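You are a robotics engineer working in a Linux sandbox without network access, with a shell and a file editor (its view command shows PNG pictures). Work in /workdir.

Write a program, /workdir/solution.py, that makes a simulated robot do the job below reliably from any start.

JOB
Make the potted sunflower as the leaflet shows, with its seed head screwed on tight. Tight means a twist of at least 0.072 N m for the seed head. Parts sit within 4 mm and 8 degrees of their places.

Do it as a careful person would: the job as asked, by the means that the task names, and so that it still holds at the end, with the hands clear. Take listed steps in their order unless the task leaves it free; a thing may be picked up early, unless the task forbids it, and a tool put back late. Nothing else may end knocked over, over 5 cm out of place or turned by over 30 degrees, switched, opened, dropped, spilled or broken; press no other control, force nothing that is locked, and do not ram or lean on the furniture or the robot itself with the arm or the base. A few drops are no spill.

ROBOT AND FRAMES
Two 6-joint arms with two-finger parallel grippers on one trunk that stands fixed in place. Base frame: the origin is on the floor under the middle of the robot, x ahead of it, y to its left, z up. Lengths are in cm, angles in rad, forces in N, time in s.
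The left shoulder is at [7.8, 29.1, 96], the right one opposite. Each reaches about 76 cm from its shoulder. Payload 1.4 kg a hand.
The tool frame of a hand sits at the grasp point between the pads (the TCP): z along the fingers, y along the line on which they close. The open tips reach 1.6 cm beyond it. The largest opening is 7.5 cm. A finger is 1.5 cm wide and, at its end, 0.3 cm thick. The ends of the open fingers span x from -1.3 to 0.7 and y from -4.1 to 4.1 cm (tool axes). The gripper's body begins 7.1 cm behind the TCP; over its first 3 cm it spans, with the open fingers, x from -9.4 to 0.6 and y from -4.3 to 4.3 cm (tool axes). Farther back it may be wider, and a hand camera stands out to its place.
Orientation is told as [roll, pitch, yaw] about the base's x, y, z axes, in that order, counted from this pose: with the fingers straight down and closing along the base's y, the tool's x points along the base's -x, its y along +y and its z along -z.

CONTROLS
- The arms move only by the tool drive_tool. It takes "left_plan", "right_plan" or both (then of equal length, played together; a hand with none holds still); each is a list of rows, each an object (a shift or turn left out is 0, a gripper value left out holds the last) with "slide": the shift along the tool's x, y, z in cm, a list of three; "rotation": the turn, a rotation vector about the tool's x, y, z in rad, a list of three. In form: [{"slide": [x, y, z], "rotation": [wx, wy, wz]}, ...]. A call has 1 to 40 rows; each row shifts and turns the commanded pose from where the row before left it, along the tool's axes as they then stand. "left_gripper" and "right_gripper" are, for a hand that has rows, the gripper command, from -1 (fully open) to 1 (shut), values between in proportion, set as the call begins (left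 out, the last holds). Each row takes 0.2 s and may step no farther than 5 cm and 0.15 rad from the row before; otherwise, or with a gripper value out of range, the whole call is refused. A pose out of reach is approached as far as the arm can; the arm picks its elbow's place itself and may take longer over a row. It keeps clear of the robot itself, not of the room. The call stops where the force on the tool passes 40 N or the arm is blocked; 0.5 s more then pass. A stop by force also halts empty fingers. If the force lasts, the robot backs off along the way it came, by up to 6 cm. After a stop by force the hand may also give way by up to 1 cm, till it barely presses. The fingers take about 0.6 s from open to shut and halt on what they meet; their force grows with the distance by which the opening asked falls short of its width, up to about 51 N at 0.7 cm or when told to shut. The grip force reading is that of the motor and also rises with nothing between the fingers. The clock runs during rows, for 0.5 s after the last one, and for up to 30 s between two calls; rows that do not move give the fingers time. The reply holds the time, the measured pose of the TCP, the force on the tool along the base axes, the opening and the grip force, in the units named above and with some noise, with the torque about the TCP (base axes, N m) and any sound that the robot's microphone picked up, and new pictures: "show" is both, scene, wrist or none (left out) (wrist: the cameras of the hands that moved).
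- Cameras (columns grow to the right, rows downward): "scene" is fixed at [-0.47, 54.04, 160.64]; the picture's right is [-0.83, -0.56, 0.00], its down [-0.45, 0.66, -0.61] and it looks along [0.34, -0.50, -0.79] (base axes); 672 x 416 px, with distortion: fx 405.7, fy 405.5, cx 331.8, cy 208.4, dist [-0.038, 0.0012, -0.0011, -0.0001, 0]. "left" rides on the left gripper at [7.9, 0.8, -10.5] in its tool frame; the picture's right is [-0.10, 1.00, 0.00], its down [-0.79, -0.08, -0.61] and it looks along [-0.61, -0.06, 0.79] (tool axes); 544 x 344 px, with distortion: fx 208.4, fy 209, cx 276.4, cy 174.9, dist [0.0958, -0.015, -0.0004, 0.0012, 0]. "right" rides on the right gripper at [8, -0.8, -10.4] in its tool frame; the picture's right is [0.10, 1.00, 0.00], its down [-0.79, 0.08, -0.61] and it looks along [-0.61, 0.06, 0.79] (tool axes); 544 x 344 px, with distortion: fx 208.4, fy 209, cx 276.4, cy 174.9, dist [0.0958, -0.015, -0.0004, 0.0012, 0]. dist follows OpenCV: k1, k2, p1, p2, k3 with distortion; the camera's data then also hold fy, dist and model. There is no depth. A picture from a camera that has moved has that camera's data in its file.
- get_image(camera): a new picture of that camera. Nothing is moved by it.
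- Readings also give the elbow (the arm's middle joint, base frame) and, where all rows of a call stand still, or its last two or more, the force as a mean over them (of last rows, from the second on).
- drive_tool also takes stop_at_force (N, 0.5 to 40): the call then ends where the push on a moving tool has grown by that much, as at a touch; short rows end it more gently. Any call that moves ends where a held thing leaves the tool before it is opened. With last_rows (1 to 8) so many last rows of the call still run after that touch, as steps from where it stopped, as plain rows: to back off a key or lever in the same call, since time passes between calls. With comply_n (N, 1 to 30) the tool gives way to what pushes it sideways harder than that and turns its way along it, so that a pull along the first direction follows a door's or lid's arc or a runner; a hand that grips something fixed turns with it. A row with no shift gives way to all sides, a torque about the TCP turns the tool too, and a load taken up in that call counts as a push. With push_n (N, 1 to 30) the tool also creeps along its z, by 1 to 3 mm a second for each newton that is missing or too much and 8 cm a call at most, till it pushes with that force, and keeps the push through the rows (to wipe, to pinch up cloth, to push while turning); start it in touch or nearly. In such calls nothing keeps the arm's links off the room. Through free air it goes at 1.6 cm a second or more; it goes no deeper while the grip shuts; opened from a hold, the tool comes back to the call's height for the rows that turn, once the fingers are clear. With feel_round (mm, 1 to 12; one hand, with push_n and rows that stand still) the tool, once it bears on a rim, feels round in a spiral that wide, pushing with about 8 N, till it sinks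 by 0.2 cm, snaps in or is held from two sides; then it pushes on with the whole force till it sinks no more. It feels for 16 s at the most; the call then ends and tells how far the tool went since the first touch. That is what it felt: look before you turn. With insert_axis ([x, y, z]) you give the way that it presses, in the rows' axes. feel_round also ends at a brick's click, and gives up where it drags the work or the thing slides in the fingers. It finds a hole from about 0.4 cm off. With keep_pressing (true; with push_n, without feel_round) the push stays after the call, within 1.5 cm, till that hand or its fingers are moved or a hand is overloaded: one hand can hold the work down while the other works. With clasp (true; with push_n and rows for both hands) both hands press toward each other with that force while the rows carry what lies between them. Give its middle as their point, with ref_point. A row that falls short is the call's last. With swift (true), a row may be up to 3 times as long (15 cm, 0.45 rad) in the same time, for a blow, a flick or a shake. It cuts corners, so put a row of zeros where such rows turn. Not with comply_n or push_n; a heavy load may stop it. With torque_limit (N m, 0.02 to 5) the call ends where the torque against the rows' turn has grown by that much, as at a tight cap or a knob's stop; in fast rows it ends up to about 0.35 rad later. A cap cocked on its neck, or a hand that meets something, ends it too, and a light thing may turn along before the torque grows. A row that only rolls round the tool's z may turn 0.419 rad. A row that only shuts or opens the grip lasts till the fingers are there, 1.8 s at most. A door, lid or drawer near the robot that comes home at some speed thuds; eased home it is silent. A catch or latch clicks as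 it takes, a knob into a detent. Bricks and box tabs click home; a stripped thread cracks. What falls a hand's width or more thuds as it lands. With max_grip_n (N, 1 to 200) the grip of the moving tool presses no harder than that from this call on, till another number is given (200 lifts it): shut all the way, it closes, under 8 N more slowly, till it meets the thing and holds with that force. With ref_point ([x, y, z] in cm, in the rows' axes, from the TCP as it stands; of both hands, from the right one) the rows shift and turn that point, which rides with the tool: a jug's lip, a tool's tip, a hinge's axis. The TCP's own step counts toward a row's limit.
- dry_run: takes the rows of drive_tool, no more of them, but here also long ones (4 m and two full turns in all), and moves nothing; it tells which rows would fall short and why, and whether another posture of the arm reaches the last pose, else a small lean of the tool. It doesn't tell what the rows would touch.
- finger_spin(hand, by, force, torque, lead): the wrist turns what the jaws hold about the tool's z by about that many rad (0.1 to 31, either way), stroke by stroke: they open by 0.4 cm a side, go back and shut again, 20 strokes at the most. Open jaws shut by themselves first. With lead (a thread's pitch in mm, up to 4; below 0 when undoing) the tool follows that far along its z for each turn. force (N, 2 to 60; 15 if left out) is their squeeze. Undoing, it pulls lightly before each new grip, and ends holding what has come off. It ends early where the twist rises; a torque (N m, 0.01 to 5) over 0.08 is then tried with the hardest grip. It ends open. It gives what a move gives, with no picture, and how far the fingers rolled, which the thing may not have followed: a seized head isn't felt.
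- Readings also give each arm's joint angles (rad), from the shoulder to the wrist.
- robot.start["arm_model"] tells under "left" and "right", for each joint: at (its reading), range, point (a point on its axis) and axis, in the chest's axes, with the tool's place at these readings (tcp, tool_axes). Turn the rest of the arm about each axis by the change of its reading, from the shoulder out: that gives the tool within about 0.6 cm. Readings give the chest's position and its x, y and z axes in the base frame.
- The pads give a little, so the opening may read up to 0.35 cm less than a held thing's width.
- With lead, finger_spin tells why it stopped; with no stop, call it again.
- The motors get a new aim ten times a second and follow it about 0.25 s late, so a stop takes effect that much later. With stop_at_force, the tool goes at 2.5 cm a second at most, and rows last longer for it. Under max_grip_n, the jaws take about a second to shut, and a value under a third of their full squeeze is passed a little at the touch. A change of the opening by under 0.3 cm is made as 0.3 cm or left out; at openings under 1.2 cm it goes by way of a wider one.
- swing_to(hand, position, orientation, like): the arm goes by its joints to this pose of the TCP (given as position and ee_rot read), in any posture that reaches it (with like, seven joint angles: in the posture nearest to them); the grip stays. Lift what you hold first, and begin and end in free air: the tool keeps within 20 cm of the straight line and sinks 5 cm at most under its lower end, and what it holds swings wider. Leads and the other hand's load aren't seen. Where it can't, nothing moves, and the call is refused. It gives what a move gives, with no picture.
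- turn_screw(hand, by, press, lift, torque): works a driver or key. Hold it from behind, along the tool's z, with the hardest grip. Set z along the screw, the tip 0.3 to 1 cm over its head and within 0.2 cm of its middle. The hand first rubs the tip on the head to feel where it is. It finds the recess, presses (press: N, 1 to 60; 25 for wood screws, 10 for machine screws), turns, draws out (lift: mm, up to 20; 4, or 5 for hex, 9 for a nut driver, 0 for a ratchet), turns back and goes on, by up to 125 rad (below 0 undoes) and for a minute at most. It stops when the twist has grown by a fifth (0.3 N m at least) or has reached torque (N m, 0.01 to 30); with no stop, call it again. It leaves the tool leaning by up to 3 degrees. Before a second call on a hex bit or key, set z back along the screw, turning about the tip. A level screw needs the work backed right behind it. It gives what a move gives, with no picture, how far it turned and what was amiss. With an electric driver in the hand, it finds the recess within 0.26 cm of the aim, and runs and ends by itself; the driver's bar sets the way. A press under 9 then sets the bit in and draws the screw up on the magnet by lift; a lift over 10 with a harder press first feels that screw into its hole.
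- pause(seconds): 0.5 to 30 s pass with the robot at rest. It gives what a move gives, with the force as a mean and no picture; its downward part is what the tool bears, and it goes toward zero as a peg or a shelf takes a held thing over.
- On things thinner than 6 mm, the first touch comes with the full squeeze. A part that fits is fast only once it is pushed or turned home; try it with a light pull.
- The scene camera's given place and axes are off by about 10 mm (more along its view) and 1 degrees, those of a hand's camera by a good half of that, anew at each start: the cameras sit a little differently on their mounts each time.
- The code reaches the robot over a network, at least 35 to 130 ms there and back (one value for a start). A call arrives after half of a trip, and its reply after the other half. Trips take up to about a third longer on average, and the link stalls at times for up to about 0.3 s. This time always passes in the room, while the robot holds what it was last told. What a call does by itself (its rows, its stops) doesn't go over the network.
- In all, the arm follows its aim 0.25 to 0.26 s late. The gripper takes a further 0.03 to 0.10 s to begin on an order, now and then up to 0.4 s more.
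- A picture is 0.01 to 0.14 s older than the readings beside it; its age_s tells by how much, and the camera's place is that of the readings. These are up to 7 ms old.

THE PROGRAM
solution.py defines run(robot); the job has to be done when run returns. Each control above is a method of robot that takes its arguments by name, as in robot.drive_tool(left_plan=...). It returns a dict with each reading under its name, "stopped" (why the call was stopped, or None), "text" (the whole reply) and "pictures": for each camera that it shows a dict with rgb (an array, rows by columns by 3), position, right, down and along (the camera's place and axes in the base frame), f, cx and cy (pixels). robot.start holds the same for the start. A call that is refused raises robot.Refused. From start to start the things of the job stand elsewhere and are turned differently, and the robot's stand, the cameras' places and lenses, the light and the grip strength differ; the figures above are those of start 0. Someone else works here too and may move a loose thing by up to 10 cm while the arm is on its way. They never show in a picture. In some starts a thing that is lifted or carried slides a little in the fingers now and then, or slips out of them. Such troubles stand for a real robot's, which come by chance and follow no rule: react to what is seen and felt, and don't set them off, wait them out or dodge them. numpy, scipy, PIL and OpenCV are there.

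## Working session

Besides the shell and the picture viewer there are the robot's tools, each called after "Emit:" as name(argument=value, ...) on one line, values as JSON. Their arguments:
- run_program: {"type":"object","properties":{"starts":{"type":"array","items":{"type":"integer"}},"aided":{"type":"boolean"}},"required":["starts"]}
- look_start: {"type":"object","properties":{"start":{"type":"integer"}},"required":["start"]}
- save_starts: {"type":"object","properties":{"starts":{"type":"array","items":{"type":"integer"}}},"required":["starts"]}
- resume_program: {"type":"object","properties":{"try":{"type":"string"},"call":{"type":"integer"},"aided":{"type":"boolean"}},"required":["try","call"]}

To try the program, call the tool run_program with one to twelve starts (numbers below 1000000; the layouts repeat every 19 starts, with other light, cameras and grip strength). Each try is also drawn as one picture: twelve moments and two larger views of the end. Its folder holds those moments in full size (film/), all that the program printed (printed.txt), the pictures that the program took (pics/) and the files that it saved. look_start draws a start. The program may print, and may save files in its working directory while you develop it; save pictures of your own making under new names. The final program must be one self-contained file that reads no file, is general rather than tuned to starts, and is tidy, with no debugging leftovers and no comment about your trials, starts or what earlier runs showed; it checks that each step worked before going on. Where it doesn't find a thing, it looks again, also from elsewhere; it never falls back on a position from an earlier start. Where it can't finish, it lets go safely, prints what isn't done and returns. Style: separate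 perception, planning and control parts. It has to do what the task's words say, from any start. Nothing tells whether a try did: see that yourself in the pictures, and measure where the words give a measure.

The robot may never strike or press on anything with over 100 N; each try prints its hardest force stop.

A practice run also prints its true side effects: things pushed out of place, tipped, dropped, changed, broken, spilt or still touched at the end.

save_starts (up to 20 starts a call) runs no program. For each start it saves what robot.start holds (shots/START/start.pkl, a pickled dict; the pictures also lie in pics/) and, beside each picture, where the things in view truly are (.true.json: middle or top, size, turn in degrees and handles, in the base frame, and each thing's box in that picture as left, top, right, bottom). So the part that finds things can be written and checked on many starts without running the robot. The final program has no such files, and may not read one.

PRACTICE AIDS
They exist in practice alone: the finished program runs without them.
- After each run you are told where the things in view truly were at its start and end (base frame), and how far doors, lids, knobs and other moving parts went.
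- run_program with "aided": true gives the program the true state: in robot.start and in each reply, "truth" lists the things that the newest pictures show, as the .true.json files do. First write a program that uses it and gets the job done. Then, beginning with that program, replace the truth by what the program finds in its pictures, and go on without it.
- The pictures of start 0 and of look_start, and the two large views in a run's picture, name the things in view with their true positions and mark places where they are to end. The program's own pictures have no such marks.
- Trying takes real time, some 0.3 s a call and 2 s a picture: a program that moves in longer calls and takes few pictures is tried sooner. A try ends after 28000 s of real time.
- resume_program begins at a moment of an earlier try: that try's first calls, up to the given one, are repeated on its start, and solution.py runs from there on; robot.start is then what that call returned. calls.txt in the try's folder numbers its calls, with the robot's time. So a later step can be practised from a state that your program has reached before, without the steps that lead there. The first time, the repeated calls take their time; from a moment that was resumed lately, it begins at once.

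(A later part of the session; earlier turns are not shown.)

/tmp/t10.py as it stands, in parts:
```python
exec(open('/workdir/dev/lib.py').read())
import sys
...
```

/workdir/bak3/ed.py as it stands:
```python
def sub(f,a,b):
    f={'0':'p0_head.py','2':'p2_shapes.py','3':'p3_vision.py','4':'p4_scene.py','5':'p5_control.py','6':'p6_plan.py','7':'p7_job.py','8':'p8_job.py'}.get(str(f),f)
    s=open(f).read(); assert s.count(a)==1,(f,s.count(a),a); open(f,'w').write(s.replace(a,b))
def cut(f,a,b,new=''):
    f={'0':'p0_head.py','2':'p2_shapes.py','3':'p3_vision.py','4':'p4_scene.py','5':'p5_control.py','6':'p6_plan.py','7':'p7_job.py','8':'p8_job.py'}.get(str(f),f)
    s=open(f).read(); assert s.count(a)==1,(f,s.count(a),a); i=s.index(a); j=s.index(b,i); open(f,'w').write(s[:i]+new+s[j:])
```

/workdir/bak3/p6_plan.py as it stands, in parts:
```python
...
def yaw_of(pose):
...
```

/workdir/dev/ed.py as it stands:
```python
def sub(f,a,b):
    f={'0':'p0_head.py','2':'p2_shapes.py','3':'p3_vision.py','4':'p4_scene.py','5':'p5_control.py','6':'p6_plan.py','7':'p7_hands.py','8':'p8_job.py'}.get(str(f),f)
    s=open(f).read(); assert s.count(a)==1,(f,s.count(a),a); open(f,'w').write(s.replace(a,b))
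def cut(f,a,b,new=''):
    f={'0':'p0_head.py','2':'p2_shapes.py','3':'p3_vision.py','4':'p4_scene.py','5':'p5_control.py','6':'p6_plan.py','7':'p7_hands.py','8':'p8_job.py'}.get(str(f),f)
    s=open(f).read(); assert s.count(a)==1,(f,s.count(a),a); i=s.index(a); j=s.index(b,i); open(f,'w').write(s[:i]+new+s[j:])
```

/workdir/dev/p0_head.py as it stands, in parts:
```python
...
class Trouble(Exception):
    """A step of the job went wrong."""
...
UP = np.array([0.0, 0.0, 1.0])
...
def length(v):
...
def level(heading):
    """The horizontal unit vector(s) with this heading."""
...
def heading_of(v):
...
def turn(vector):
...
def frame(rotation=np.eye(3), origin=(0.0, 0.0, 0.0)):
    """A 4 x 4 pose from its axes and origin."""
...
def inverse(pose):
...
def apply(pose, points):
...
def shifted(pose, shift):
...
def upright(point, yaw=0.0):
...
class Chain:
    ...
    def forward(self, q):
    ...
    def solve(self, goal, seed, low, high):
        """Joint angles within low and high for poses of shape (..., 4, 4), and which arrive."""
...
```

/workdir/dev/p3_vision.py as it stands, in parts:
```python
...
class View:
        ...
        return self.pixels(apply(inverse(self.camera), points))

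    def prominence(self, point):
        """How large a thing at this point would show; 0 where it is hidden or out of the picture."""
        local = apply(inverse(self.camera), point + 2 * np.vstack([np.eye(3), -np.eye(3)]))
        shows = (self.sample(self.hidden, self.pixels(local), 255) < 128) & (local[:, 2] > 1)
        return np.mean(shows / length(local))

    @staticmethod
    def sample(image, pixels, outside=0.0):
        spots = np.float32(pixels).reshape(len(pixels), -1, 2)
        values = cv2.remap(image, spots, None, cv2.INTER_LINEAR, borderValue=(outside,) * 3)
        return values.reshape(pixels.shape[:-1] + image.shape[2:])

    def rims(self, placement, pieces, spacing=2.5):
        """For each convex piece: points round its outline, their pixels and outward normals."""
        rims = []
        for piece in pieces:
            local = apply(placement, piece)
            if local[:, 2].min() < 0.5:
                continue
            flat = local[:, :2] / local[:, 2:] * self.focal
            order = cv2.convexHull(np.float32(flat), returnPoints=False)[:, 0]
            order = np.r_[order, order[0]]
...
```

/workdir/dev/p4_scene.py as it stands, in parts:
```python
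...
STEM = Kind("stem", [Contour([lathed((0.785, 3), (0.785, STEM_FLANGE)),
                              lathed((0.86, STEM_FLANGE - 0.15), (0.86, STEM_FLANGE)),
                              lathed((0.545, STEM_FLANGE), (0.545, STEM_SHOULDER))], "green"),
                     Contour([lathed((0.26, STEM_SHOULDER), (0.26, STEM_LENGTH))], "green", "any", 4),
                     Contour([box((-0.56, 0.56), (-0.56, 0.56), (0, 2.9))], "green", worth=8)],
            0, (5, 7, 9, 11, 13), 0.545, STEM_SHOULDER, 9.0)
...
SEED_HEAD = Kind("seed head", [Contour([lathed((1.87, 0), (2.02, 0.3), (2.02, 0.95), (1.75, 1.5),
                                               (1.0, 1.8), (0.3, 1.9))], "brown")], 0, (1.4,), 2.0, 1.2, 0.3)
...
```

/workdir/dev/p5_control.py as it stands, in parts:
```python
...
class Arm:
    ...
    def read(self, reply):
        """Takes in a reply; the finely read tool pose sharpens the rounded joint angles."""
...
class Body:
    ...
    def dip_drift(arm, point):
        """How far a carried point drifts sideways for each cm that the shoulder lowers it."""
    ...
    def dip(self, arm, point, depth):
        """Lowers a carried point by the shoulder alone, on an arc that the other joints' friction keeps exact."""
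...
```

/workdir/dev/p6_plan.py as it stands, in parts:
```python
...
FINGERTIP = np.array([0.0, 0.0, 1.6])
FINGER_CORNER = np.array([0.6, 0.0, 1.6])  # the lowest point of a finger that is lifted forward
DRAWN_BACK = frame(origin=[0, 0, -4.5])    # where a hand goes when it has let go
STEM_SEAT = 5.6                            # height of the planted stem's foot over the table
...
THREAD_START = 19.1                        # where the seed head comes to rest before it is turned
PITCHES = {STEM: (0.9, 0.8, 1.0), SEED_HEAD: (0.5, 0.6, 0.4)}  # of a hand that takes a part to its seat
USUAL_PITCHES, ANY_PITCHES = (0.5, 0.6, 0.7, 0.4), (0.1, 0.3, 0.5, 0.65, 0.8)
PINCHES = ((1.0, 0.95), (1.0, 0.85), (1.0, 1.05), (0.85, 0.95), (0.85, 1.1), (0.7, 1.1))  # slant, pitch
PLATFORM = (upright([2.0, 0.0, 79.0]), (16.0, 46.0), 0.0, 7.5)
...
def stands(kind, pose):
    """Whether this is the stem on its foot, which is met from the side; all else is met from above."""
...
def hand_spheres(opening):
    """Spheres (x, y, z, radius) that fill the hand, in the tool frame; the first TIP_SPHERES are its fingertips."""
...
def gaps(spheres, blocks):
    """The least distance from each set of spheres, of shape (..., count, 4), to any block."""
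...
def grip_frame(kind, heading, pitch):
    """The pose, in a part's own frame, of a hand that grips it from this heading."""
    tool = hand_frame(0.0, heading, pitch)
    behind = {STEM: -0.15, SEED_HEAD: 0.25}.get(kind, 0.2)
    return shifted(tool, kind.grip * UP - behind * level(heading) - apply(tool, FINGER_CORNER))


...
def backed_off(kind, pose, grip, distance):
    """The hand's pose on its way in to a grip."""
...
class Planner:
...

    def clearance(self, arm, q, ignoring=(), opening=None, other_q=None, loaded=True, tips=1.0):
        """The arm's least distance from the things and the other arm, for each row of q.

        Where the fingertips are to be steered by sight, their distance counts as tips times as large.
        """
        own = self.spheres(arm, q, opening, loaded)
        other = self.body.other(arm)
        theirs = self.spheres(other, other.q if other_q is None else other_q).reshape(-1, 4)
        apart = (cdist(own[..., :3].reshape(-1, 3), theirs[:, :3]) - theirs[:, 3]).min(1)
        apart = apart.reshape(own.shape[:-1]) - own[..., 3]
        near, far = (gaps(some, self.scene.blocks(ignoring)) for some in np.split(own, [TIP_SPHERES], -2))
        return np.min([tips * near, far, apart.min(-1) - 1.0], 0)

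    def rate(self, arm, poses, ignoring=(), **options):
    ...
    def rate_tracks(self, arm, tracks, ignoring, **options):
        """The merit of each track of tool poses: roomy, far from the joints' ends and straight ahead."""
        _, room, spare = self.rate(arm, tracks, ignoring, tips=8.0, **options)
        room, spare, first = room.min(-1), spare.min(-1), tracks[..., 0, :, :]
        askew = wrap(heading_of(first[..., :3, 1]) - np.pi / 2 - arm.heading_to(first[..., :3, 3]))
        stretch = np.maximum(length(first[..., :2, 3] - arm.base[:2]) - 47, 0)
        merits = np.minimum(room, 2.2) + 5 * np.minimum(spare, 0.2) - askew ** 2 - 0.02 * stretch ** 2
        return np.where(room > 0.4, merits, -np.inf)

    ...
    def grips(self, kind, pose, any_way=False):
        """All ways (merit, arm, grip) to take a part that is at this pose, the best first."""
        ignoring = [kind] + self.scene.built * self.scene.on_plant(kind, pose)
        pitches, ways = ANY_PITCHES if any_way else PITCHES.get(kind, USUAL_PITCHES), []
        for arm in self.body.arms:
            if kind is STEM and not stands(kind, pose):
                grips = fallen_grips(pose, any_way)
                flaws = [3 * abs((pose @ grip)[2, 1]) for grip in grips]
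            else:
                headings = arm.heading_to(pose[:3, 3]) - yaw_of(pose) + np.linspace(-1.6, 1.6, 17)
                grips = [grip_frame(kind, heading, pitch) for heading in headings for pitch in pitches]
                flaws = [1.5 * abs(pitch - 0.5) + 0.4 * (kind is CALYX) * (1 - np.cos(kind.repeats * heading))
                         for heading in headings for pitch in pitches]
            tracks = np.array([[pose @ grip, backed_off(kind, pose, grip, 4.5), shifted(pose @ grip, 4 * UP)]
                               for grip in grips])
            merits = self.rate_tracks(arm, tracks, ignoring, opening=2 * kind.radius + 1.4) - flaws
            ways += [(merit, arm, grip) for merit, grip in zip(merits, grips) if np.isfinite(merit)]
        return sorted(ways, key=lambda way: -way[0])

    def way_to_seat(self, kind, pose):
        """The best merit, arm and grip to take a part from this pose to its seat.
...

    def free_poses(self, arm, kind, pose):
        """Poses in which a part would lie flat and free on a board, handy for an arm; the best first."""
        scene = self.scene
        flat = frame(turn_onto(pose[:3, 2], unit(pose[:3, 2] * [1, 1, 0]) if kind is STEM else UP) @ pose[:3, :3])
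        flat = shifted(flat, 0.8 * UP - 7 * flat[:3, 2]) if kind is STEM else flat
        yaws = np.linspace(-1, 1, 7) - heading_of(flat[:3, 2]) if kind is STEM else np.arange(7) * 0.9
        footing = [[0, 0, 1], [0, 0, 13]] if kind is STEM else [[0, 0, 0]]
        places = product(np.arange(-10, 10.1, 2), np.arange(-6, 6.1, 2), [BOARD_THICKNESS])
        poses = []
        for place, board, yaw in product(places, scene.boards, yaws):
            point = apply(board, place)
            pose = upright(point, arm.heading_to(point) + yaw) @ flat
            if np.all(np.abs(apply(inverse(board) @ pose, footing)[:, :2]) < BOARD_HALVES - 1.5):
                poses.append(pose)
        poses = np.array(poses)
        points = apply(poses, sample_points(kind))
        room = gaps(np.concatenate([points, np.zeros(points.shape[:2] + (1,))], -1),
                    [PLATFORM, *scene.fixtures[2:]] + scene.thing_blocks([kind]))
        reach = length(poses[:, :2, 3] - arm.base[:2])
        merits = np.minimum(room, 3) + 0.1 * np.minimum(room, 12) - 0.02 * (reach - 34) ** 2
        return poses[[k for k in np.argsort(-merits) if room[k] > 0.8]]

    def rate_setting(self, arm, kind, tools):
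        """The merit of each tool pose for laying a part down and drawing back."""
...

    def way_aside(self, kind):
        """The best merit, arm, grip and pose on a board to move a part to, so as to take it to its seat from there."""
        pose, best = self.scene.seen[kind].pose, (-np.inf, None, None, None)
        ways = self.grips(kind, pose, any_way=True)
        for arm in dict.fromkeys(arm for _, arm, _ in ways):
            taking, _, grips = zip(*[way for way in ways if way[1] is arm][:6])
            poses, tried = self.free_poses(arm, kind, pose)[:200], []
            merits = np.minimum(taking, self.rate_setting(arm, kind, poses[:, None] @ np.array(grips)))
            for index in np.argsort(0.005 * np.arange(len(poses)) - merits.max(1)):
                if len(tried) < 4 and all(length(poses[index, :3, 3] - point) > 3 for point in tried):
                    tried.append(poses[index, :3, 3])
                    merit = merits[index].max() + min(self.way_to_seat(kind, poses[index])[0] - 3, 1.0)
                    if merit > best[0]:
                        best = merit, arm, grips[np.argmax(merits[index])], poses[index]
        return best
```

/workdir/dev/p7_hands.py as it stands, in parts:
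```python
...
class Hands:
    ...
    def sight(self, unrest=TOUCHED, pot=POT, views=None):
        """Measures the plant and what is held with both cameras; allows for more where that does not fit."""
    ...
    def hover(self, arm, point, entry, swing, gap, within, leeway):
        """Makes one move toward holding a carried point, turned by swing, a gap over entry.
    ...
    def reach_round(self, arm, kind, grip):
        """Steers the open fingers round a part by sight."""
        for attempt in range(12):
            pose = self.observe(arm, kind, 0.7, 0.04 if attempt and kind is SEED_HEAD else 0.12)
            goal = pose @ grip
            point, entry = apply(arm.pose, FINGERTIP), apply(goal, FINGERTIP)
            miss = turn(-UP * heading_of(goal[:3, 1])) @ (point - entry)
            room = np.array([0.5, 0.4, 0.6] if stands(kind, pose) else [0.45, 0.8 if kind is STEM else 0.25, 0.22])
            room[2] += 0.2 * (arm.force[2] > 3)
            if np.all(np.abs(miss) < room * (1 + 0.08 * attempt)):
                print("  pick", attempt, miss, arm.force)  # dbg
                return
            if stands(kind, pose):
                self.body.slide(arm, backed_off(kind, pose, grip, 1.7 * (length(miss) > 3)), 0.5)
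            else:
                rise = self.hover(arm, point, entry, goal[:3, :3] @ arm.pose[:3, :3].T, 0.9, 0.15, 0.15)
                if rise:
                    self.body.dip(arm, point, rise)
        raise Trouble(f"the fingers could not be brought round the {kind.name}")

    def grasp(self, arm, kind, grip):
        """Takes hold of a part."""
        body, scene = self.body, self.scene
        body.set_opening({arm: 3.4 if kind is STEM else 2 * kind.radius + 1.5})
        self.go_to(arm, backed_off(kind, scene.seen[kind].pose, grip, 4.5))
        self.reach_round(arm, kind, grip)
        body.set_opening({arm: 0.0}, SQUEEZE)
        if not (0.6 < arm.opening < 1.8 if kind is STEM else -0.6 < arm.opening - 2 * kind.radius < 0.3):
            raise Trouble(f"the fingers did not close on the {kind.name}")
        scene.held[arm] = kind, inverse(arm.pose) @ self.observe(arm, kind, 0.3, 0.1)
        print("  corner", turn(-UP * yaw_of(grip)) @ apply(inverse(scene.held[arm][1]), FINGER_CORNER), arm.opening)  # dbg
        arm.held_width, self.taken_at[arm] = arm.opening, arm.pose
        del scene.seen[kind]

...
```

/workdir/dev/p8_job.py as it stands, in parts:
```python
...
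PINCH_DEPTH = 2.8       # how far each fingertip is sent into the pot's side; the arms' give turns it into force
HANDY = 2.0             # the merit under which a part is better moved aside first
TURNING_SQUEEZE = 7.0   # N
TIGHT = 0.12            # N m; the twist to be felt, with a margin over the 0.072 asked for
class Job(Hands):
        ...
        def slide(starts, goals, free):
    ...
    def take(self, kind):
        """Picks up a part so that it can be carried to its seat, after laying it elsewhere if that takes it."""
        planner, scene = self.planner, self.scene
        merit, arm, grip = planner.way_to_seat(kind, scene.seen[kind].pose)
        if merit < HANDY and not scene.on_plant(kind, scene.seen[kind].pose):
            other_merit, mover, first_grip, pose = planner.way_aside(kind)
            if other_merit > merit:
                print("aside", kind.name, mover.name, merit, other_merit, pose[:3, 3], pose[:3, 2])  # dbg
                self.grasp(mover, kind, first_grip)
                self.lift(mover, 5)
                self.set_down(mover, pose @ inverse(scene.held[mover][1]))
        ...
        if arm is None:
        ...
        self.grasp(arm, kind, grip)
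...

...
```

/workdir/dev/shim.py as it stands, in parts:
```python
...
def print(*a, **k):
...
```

View /workdir/v/a.png

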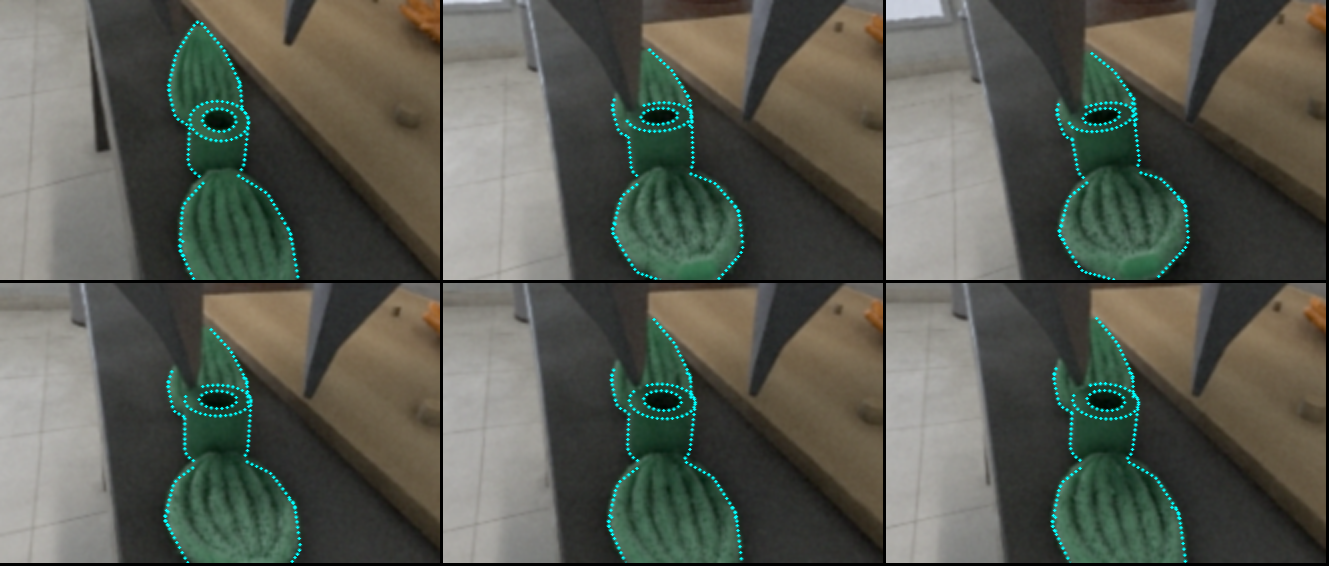

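```bash
cd /workdir/dev && cat > /tmp/e6.py <<'EOF'
import sys; sys.path.insert(0,'/workdir/dev')
from ed import *
cut(6,'PITCHES = {STEM: (0.9','PINCHES = ','''STEM_PITCHES, HUB_PITCHES = (0.9, 0.8, 1.0), (0.4, 0.5, 0.6, 0.7, 0.8)  # of a hand that takes a part to its seat
ANY_PITCHES = (-0.7, -0.5, -0.3, -0.1, 0.1, 0.3, 0.5, 0.65, 0.8)
''')
sub(6,'pitches, ways = ANY_PITCHES if any_way else PITCHES.get(kind, USUAL_PITCHES), []','pitches, ways = STEM_PITCHES if kind is STEM else ANY_PITCHES if any_way else HUB_PITCHES, []')
sub(6,'flaws = [1.5 * abs(pitch - 0.5) + 0.4','flaws = [(0.5 if any_way else 2.0) * abs(pitch - 0.5) + 0.4')
sub(6,'''FINGER_CORNER = np.array([0.6, 0.0, 1.6])  # the lowest point of a finger that is lifted forward
''','')
sub(6,'''    behind = {STEM: -0.15, SEED_HEAD: 0.25}.get(kind, 0.2)
    return shifted(tool, kind.grip * UP - behind * level(heading) - apply(tool, FINGER_CORNER))
''','''    lowest_corner = apply(tool, FINGERTIP + [0.6 * np.sign(pitch), 0, 0])
    behind = {STEM: -0.15, SEED_HEAD: 0.25}.get(kind, 0.2) * np.sign(pitch)
    return shifted(tool, kind.grip * UP - behind * level(heading) - lowest_corner)
''')
sub(7,'apply(inverse(scene.held[arm][1]), FINGER_CORNER)','apply(inverse(scene.held[arm][1]), [0.6, 0, 1.6])')
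sub(6,'''        return np.min([tips * near, far, apart.min(-1) - 1.0], 0)
''','''        return np.min([tips * near, far, apart.min(-1) - 1.0, self.off_platform(arm, q, opening)], 0)
''')
sub(6,'''    def clearance(self, arm, q,''','''    @staticmethod
    def off_platform(arm, q, opening=None):
        """The hand's distance from the robot's platform as the robot itself reckons it, by its readings."""
        local = hand_spheres(arm.opening if opening is None else opening)
        centres = apply(arm.chain.forward(q), local[:, :3])
        return gaps(np.concatenate([centres, 0 * centres[..., :1] + local[:, 3:]], -1), [PLATFORM])

    def clearance(self, arm, q,''')
sub(6,'- askew ** 2 - 0.02','- 0.6 * askew ** 2 - 0.02')
sub(6,'''        flat = shifted(flat, 0.8 * UP - 7 * flat[:3, 2]) if kind is STEM else flat
''','''        flat = shifted(flat, 0.8 * UP - 7 * flat[:3, 2]) if kind is STEM else flat
        if kind is not STEM and not flatten:
            flat = frame(pose[:3, :3], -(np.vstack(kind.pieces) @ pose[2, :3]).min() * UP)
''')
sub(6,'def free_poses(self, arm, kind, pose):\n        """Poses in which a part would lie flat and free on a board, handy for an arm; the best first."""',
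 'def free_poses(self, arm, kind, pose, flatten=True):\n        """Poses from which a part would lie flat and free on a board, handy for an arm; the best first."""')
s=open('p6_plan.py').read(); s=s[:s.index('    def way_aside(self, kind):')]+'''    def way_aside(self, kind):
        """The best merit, arm, grip and pose on a board to move a part to, so as to take it to its seat from there."""
        pose, best = self.scene.seen[kind].pose, (-np.inf, None, None, None)
        ways = self.grips(kind, pose, any_way=True)
        for arm, flatten in product(dict.fromkeys(arm for _, arm, _ in ways), (True, False)):
            taking, _, grips = zip(*[way for way in ways if way[1] is arm][:6])
            poses, tried = self.free_poses(arm, kind, pose, flatten)[:250], []
            merits = np.minimum(taking, self.rate_setting(arm, kind, poses[:, None] @ np.array(grips)))
            for index in np.argsort(0.005 * np.arange(len(poses)) - merits.max(1)):
                point = poses[index, :3, 3]
                if len(tried) < 3 and merits[index].max() > best[0] and all(length(point - at) > 3 for at in tried):
                    tried.append(point)
                    lying = poses[index] if kind is STEM else upright(point, yaw_of(poses[index]))
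                    merit = merits[index].max() + min(self.way_to_seat(kind, lying)[0] - 5.5, 0) - 0.3 * (not flatten)
                    if merit > best[0]:
                        best = merit, arm, grips[np.argmax(merits[index])], poses[index]
        return best
'''
open('p6_plan.py','w').write(s)
sub(8,'HANDY = 2.0             # the merit under which a part is better moved aside first\n','HANDY = 3.3             # the merit under which a part may better be moved aside first\n')
sub(8,'if other_merit > merit:','if other_merit + 1.5 > merit:')
cut(7,'''            goal = pose @ grip
            point, entry''','''        raise Trouble(f"the fingers could not be brought''','''            goal = pose @ grip
            point, entry = apply(arm.pose, FINGERTIP), apply(goal, FINGERTIP)
            q, arrived = arm.solve(goal)
            if not arrived or self.planner.off_platform(arm, q) < 0.1:
                goal = shifted(arm.pose, entry - point)
            miss = turn(-UP * heading_of(goal[:3, 1])) @ (point - entry)
            room = np.array([0.5, 0.4, 0.6] if stands(kind, pose) else [0.45, 0.8 if kind is STEM else 0.25, 0.22])
            room[2] += 0.2 * (arm.force[2] > 3)
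            if np.all(np.abs(miss) < room * (1 + 0.08 * attempt)):
                print("  pick", attempt, miss, arm.force)  # dbg
                return
            if stands(kind, pose):
                body.slide(arm, backed_off(kind, pose, grip, 1.7 * (length(miss) > 3)), 0.5)
            elif abs(body.dip_drift(arm, point) @ goal[:3, 1]) > 0.35:  # a dip would take a finger across the part
                print("line side", body.robot.n, miss)  # dbg
                body.slide(arm, shifted(goal, 1.6 * (miss[2] > 3 or miss[2] > 0.8 and abs(miss[0]) > 0.4) * UP), 0.5)
            else:
                rise = self.hover(arm, point, entry, goal[:3, :3] @ arm.pose[:3, :3].T, 0.9, 0.15, 0.15)
                if rise:
                    body.dip(arm, point, rise)
''')
sub(7,'''        """Steers the open fingers round a part by sight."""
''','''        """Steers the open fingers round a part by sight; the hand follows its tilt where there is room to."""
        body = self.body
''')
EOF
python3 /tmp/e6.py; export OMP_NUM_THREADS=1 OPENBLAS_NUM_THREADS=1; python3 /tmp/t10.py 0 1 2 3 4 5 6 7 8 9 > /tmp/a.txt & python3 /tmp/t10.py 10 11 12 13 14 15 16 17 18 > /tmp/b.txt; wait; cat /tmp/a.txt /tmp/b.txt
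```

```text
0 [39.  2.] st r0.8 5.5 | le r0.5 6.0 | ca l0.5 6.4 | la l0.5 5.7 | sm r0.5 6.3 | se l0.5 5.7 sweep 19 4s
1 [42.  4.] st r0.8 5.6 | le r0.6 4.7 | ca l0.5 5.2 | la l0.5 6.4 | sm r0.7 5.8 | se l0.5 5.3 sweep 19 4s
2 [34. -6.] st r0.8 4.7 | le r0.5 4.8 | ca l0.5 6.0 | la l0.5 5.5 | sm r0.5 6.2 | se l0.8 5.2 sweep 19 4s
3 [40.  0.] st r0.8 5.5 | le r0.5 5.9 | ca l0.5 6.3 | la l0.5 5.6 | sm r0.5 6.3 | se l0.5 5.8 sweep 19 5s
4 [38.  4.] st r0.8 5.1 | le r0.8 2.7 [r0.3 2.5 [ 29. -10.]] | ca l0.5 6.1 | la l0.5 6.0 | sm r0.5 5.6 | se -0.0 -inf [l0.5 2.1 [35. 35.]] sweep 19 15s
5 [39. -2.] st r0.8 5.0 | le r0.5 5.1 | ca r0.5 5.0 | la l0.5 5.7 | sm l0.8 3.9 | se l0.6 5.4 sweep 19 5s
6 [42. -0.] st r0.8 5.1 | le r0.7 4.7 | ca l0.6 5.4 | la l0.6 5.1 | sm r0.7 5.3 | se l0.7 5.2 sweep 19 5s
7 [42. -0.] st r0.8 5.6 | le r0.5 5.7 | ca l0.6 5.5 | la l0.6 6.2 | sm r0.6 6.2 | se l0.8 5.3 sweep 19 4s
8 [34. -6.] st r0.8 4.6 | le r0.5 6.3 | ca l0.5 6.2 | la l0.5 2.8 [l0.5 2.7 [35. 26.]] | sm r0.5 6.2 | se r0.5 6.3 sweep 19 8s
9 [39.  4.] st r0.8 5.4 | le r0.6 6.2 | ca l0.5 6.3 | la l0.5 5.8 | sm r0.5 6.0 | se l0.5 5.9 sweep 19 4s
10 [39. -3.] st r0.8 5.6 | le r0.5 6.4 | ca l0.5 6.1 | la l0.5 5.8 | sm r0.5 6.2 | se l0.5 6.1 sweep 19 4s
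11 [34. -8.] st r0.8 4.6 | le r0.5 3.7 | ca l0.6 6.0 | la l0.6 4.7 | sm r0.4 5.3 | se l0.5 6.0 sweep 19 4s
12 [40.  1.] st r0.8 5.4 | le r0.5 4.6 | ca l0.5 4.5 | la l0.5 6.2 | sm r0.5 6.3 | se r0.8 3.3 [l0.7 2.3 [39. 24.]] sweep 19 12s
13 [39. 10.] st r0.8 5.3 | le r0.7 5.0 | ca l0.4 4.7 | la l0.5 6.2 | sm r0.7 5.6 | se l0.5 5.8 sweep 19 6s
14 [45.  0.] st r0.8 5.6 | le r0.6 6.0 | ca l0.6 5.9 | la l0.6 5.8 | sm r0.6 5.7 | se l0.6 5.6 sweep 19 5s
15 [34. -6.] st r0.8 4.8 | le r0.5 5.4 | ca l0.5 6.2 | la l0.5 5.7 | sm r0.5 6.4 | se l0.5 6.1 sweep 19 5s
16 [37. -4.] st r0.8 5.2 | le r0.5 6.0 | ca l0.5 5.8 | la l0.5 5.6 | sm r0.5 5.9 | se l0.5 4.9 sweep 19 5s
17 [42.  0.] st r0.8 5.6 | le r0.5 5.8 | ca l0.5 5.0 | la l0.6 6.2 | sm r0.6 6.2 | se l0.5 6.2 sweep 19 4s
18 [41. -0.] st r0.8 5.2 | le r0.5 5.4 | ca r0.5 5.7 | la l0.5 5.8 | sm r0.5 6.3 | se l0.5 5.3 sweep 19 5s
```

```bash
cd /workdir/dev; wc -l p*.py shim.py build.py; cat build.py; cat sm.sh
```

```text
   169 p0_head.py
    37 p2_shapes.py
   194 p3_vision.py
   266 p4_scene.py
   259 p5_control.py
   481 p6_plan.py
   249 p7_hands.py
   345 p8_job.py
    84 shim.py
    14 build.py
  2098 total
"""build.py [final] [stop=N] [resume=RUN:STEP[:FIRST]] [extra=file]"""
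import sys,glob,pickle,base64,zlib,os
d=os.path.dirname(os.path.abspath(__file__))
o=dict(a.split('=') if '=' in a else (a,1) for a in sys.argv[1:])
s='\n\n'.join(open(f).read().rstrip('\n')+'\n' for f in sorted(glob.glob(d+'/p[0-9]_*.py')))
if 'final' not in o:
    s+=open(d+'/shim.py').read()+'_STOP=%s\n'%o.get('stop',99); r=None
    if 'resume' in o:
        run,step,*first=o['resume'].split(':'); run=sorted(glob.glob(d+'/../runs/'+run+'*'),key=len)[0]
        n,data=pickle.load(open(run+'/log.pkl','rb'))['ckpt'][int(step) if step!='end' else step]
        r=(int(first[0] if first else step),n,base64.b64encode(zlib.compress(data)).decode()); print('resume try',os.path.basename(run),'call',n)
    s+='_RESUME=%r\n'%(r,)
    if 'extra' in o: s+=open(d+'/'+o['extra']).read()
compile(s,'solution.py','exec'); open(d+'/../solution.py','w').write(s); print(s.count('\n'),'lines')
#!/bin/bash
# summary of a run's out.txt
for d in /workdir/runs/$1*; do echo "== $(basename $d)"; grep -v "^line\|^search\|^fingers\|^foot\|^stroke\|^  pick\|^  corner\|^pinch\|^pull\|^check\|^dip\|^take\|^step\|^stem\|^  File\|^    \|^Traceback\|^$\|^<run" $d/out.txt | cut -c1-130; echo "dips $(grep -c '^dip' $d/out.txt) lines $(grep -c '^line' $d/out.txt) $(grep '^step' $d/out.txt | awk '{printf "%s ", $5}')"; done
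```

```bash
cd /workdir/dev; cat p0_head.py p2_shapes.py
```

```text
"""Builds the potted sunflower: stem, leaf pair, calyx, large ring, small ring, seed head.

Lengths are in cm and angles in rad, in the robot's base frame.  The file's parts are geometry,
shapes, perception (pictures to poses), control (moving the arms), planning (poses that are in
reach and clear of things) and the job itself.
"""
from dataclasses import dataclass
from itertools import product

import cv2
import numpy as np
from scipy.linalg import block_diag
from scipy.spatial.distance import cdist
from scipy.spatial.transform import Rotation


class Trouble(Exception):
    """A step of the job went wrong."""


# =============================================================================== geometry

UP = np.array([0.0, 0.0, 1.0])
FINGERS_DOWN = np.diag([-1.0, 1.0, -1.0])


def length(v):
    return np.linalg.norm(v, axis=-1)


def unit(v):
    v = np.asarray(v, float)
    return v / np.maximum(length(v), 1e-12)[..., None]


def wrap(angle, period=2 * np.pi):
    return (angle + period / 2) % period - period / 2


def level(heading):
    """The horizontal unit vector(s) with this heading."""
    return np.stack([np.cos(heading), np.sin(heading), np.zeros_like(heading)], axis=-1)


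def heading_of(v):
    return np.arctan2(v[..., 1], v[..., 0])


def yaw_of(pose):
    return heading_of(pose[..., :3, 0])


def angle_between(a, b):
    return np.arctan2(length(np.cross(a, b)), np.sum(np.multiply(a, b), axis=-1))


def turn(vector):
    return Rotation.from_rotvec(vector).as_matrix()


def turn_vector(matrix):
    return Rotation.from_matrix(matrix.reshape(-1, 3, 3)).as_rotvec().reshape(matrix.shape[:-1])


def turn_onto(a, b):
    """The smallest rotation that takes direction a to direction b."""
    return turn(unit(np.cross(a, b)) * angle_between(a, b))


def frame(rotation=np.eye(3), origin=(0.0, 0.0, 0.0)):
    """A 4 x 4 pose from its axes and origin."""
    pose = np.eye(4)
    pose[:3, :3], pose[:3, 3] = rotation, origin
    return pose


def inverse(pose):
    return np.linalg.inv(pose)


def apply(pose, points):
    return np.asarray(points) @ np.swapaxes(pose[..., :3, :3], -1, -2) + (
        pose[..., None, :3, 3] if pose.ndim > 2 else pose[:3, 3])


def shifted(pose, shift):
    return frame(origin=shift) @ pose


def turned_about(pose, point, rotation):
    return frame(rotation, point - rotation @ point) @ pose


def upright(point, yaw=0.0):
    return frame(turn(UP * yaw), point)


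def hand_frame(point, heading, pitch, roll=0.0):
    """A tool pose whose fingers are lifted from straight down by pitch, toward heading."""
    return frame(turn(UP * heading) @ turn([0, -pitch, 0]) @ FINGERS_DOWN @ turn(UP * roll), point)


def between(a, b, step=1.0, angle_step=0.06):
    """Poses along the straight way from a to b, without a and with b."""
    swing = turn_vector(b[:3, :3] @ a[:3, :3].T)
    shift = b[:3, 3] - a[:3, 3]
    count = max(1, int(np.ceil(max(length(shift) / step, length(swing) / angle_step))))
    return np.array([frame(turn(swing * s) @ a[:3, :3], a[:3, 3] + shift * s)
                     for s in np.arange(1, count + 1) / count])


class Chain:
    """The six turning joints of one arm, as the robot's arm model gives them."""

    JOINTS = [0, 1, 3, 4, 5, 6]

    def __init__(self, start, name):
        model = start["arm_model"][name]
        chest = frame(np.transpose(start["chest axes"]), start["chest position"])
        self.rest = np.array(model["at"])[self.JOINTS]
        self.low, self.high = np.array(model["range"])[self.JOINTS].T
        self.points = apply(chest, np.array(model["point"])[self.JOINTS])
        self.axes = unit(np.array(model["axis"])[self.JOINTS] @ chest[:3, :3].T)
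        self.cross = np.cross(np.eye(3), self.axes[:, None, :])
        tool = chest @ frame(np.transpose(model["tool_axes"]), model["tcp"])
        self.tool = frame(turn(turn_vector(tool[:3, :3])), tool[:3, 3])

    def links(self, q):
        """Tool poses and the joints' points and axes for joint angles of shape (..., 6)."""
        q = np.asarray(q, float)
        pose = np.broadcast_to(np.eye(4), q.shape[:-1] + (4, 4))
        points, axes = [], []
        for j, (point, axis, cross) in enumerate(zip(self.points, self.axes, self.cross)):
            points.append(pose[..., :3, :3] @ point + pose[..., :3, 3])
            axes.append(pose[..., :3, :3] @ axis)
            angle = (q[..., j] - self.rest[j])[..., None, None]
            rotation = np.eye(3) + np.sin(angle) * cross + (1 - np.cos(angle)) * (cross @ cross)
            joint = np.zeros(pose.shape)
            joint[..., :3, :3], joint[..., :3, 3], joint[..., 3, 3] = rotation, point - rotation @ point, 1
            pose = pose @ joint
        return pose @ self.tool, np.stack(points, -2), np.stack(axes, -2)

    def forward(self, q):
        return self.links(q)[0]

    def linearised(self, q, goal):
        """The tool's miss of goal (shift, turn) and its Jacobian."""
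        pose, points, axes = self.links(q)
        tip = pose[..., :3, 3]
        swing = turn_vector(goal[..., :3, :3] @ np.swapaxes(pose[..., :3, :3], -1, -2))
        jacobian = np.concatenate([np.cross(axes, tip[..., None, :] - points), axes], -1)
        return np.concatenate([goal[..., :3, 3] - tip, swing], -1), np.swapaxes(jacobian, -1, -2)

    def solve(self, goal, seed, low, high):
        """Joint angles within low and high for poses of shape (..., 4, 4), and which arrive."""
        scale = np.array([1, 1, 1, 20, 20, 20.0])
        q = np.broadcast_to(seed, goal.shape[:-2] + (6,))
        for _ in range(40):
            miss, jacobian = self.linearised(q, goal)
            miss, jacobian = miss * scale, jacobian * scale[:, None]
            if np.all(length(miss) < 0.002):
                break
            back = np.swapaxes(jacobian, -1, -2)
            step = np.linalg.solve(back @ jacobian + 0.3 * np.eye(6), back @ miss[..., None])[..., 0]
            step /= np.maximum(1, np.abs(step).max(-1, keepdims=True) / 0.3)
            q = np.clip(q + step, low, high)
        return q, length(miss) < 0.05


# ================================================================================= shapes
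# A shape is a list of convex pieces, each given by its corner points.


def box(xs, ys, zs):
    return np.array([[x, y, z] for x in xs for y in ys for z in zs], float)


def lathed(*profile, sides=36):
    """A round piece about z from (radius, height) pairs."""
    circle = level(np.linspace(0, 2 * np.pi, sides, endpoint=False))
    return np.vstack([radius * circle + height * UP for radius, height in profile])


def petals(count, strand, *stations):
    """A ring of petals bent from a round strand; stations are (radius, half width, height)."""
    ball = strand * lathed((0.0, -1), (0.7, -0.7), (1, 0), (0.7, 0.7), (0.0, 1), sides=8)
    ribs = [np.vstack([ball + [radius, side * width, height] for side in (-1, 1)])
            for radius, width, height in stations]
    middle = len(ribs) // 2
    halves = [np.vstack(ribs[:middle + 1]), np.vstack(ribs[middle:])]
    return [half @ turn(UP * 2 * np.pi * k / count) for k in range(count) for half in halves]


def fingers(opening):
    """Both fingers in the tool frame, from cross-sections (z, back x, front x, inner y, outer y)."""
    sections = ((1.6, 0.6, -0.69, 0.0, 0.27), (-0.8, 0.7, -2.8, 0.07, 0.59),
                (-3.6, 0.7, -5.0, 0.17, 1.66), (-5.6, 0.7, -9.0, 0.23, 2.6))
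    ribs = [np.array([[back, inner, z], [back, outer, z], [front, inner, z], [front, inner + 0.25, z]])
            for z, back, front, inner, outer in sections]
    return [(np.vstack(pair) + [0, opening / 2, 0]) * [1, side, 1]
            for side in (1, -1) for pair in zip(ribs, ribs[1:])]


PALM = box((0.9, -9.4), (-7.0, 7.0), (-5.0, -7.0))
HAND_BODY = [box((0.6, -9.4), (-4.3, 4.3), (-6.0, -10.0)), box((-1.0, -8.0), (-3.5, 3.5), (-10.0, -25.0)),
             box((6.5, 9.5), (-2.0, 2.0), (-10.0, -13.0))]
```

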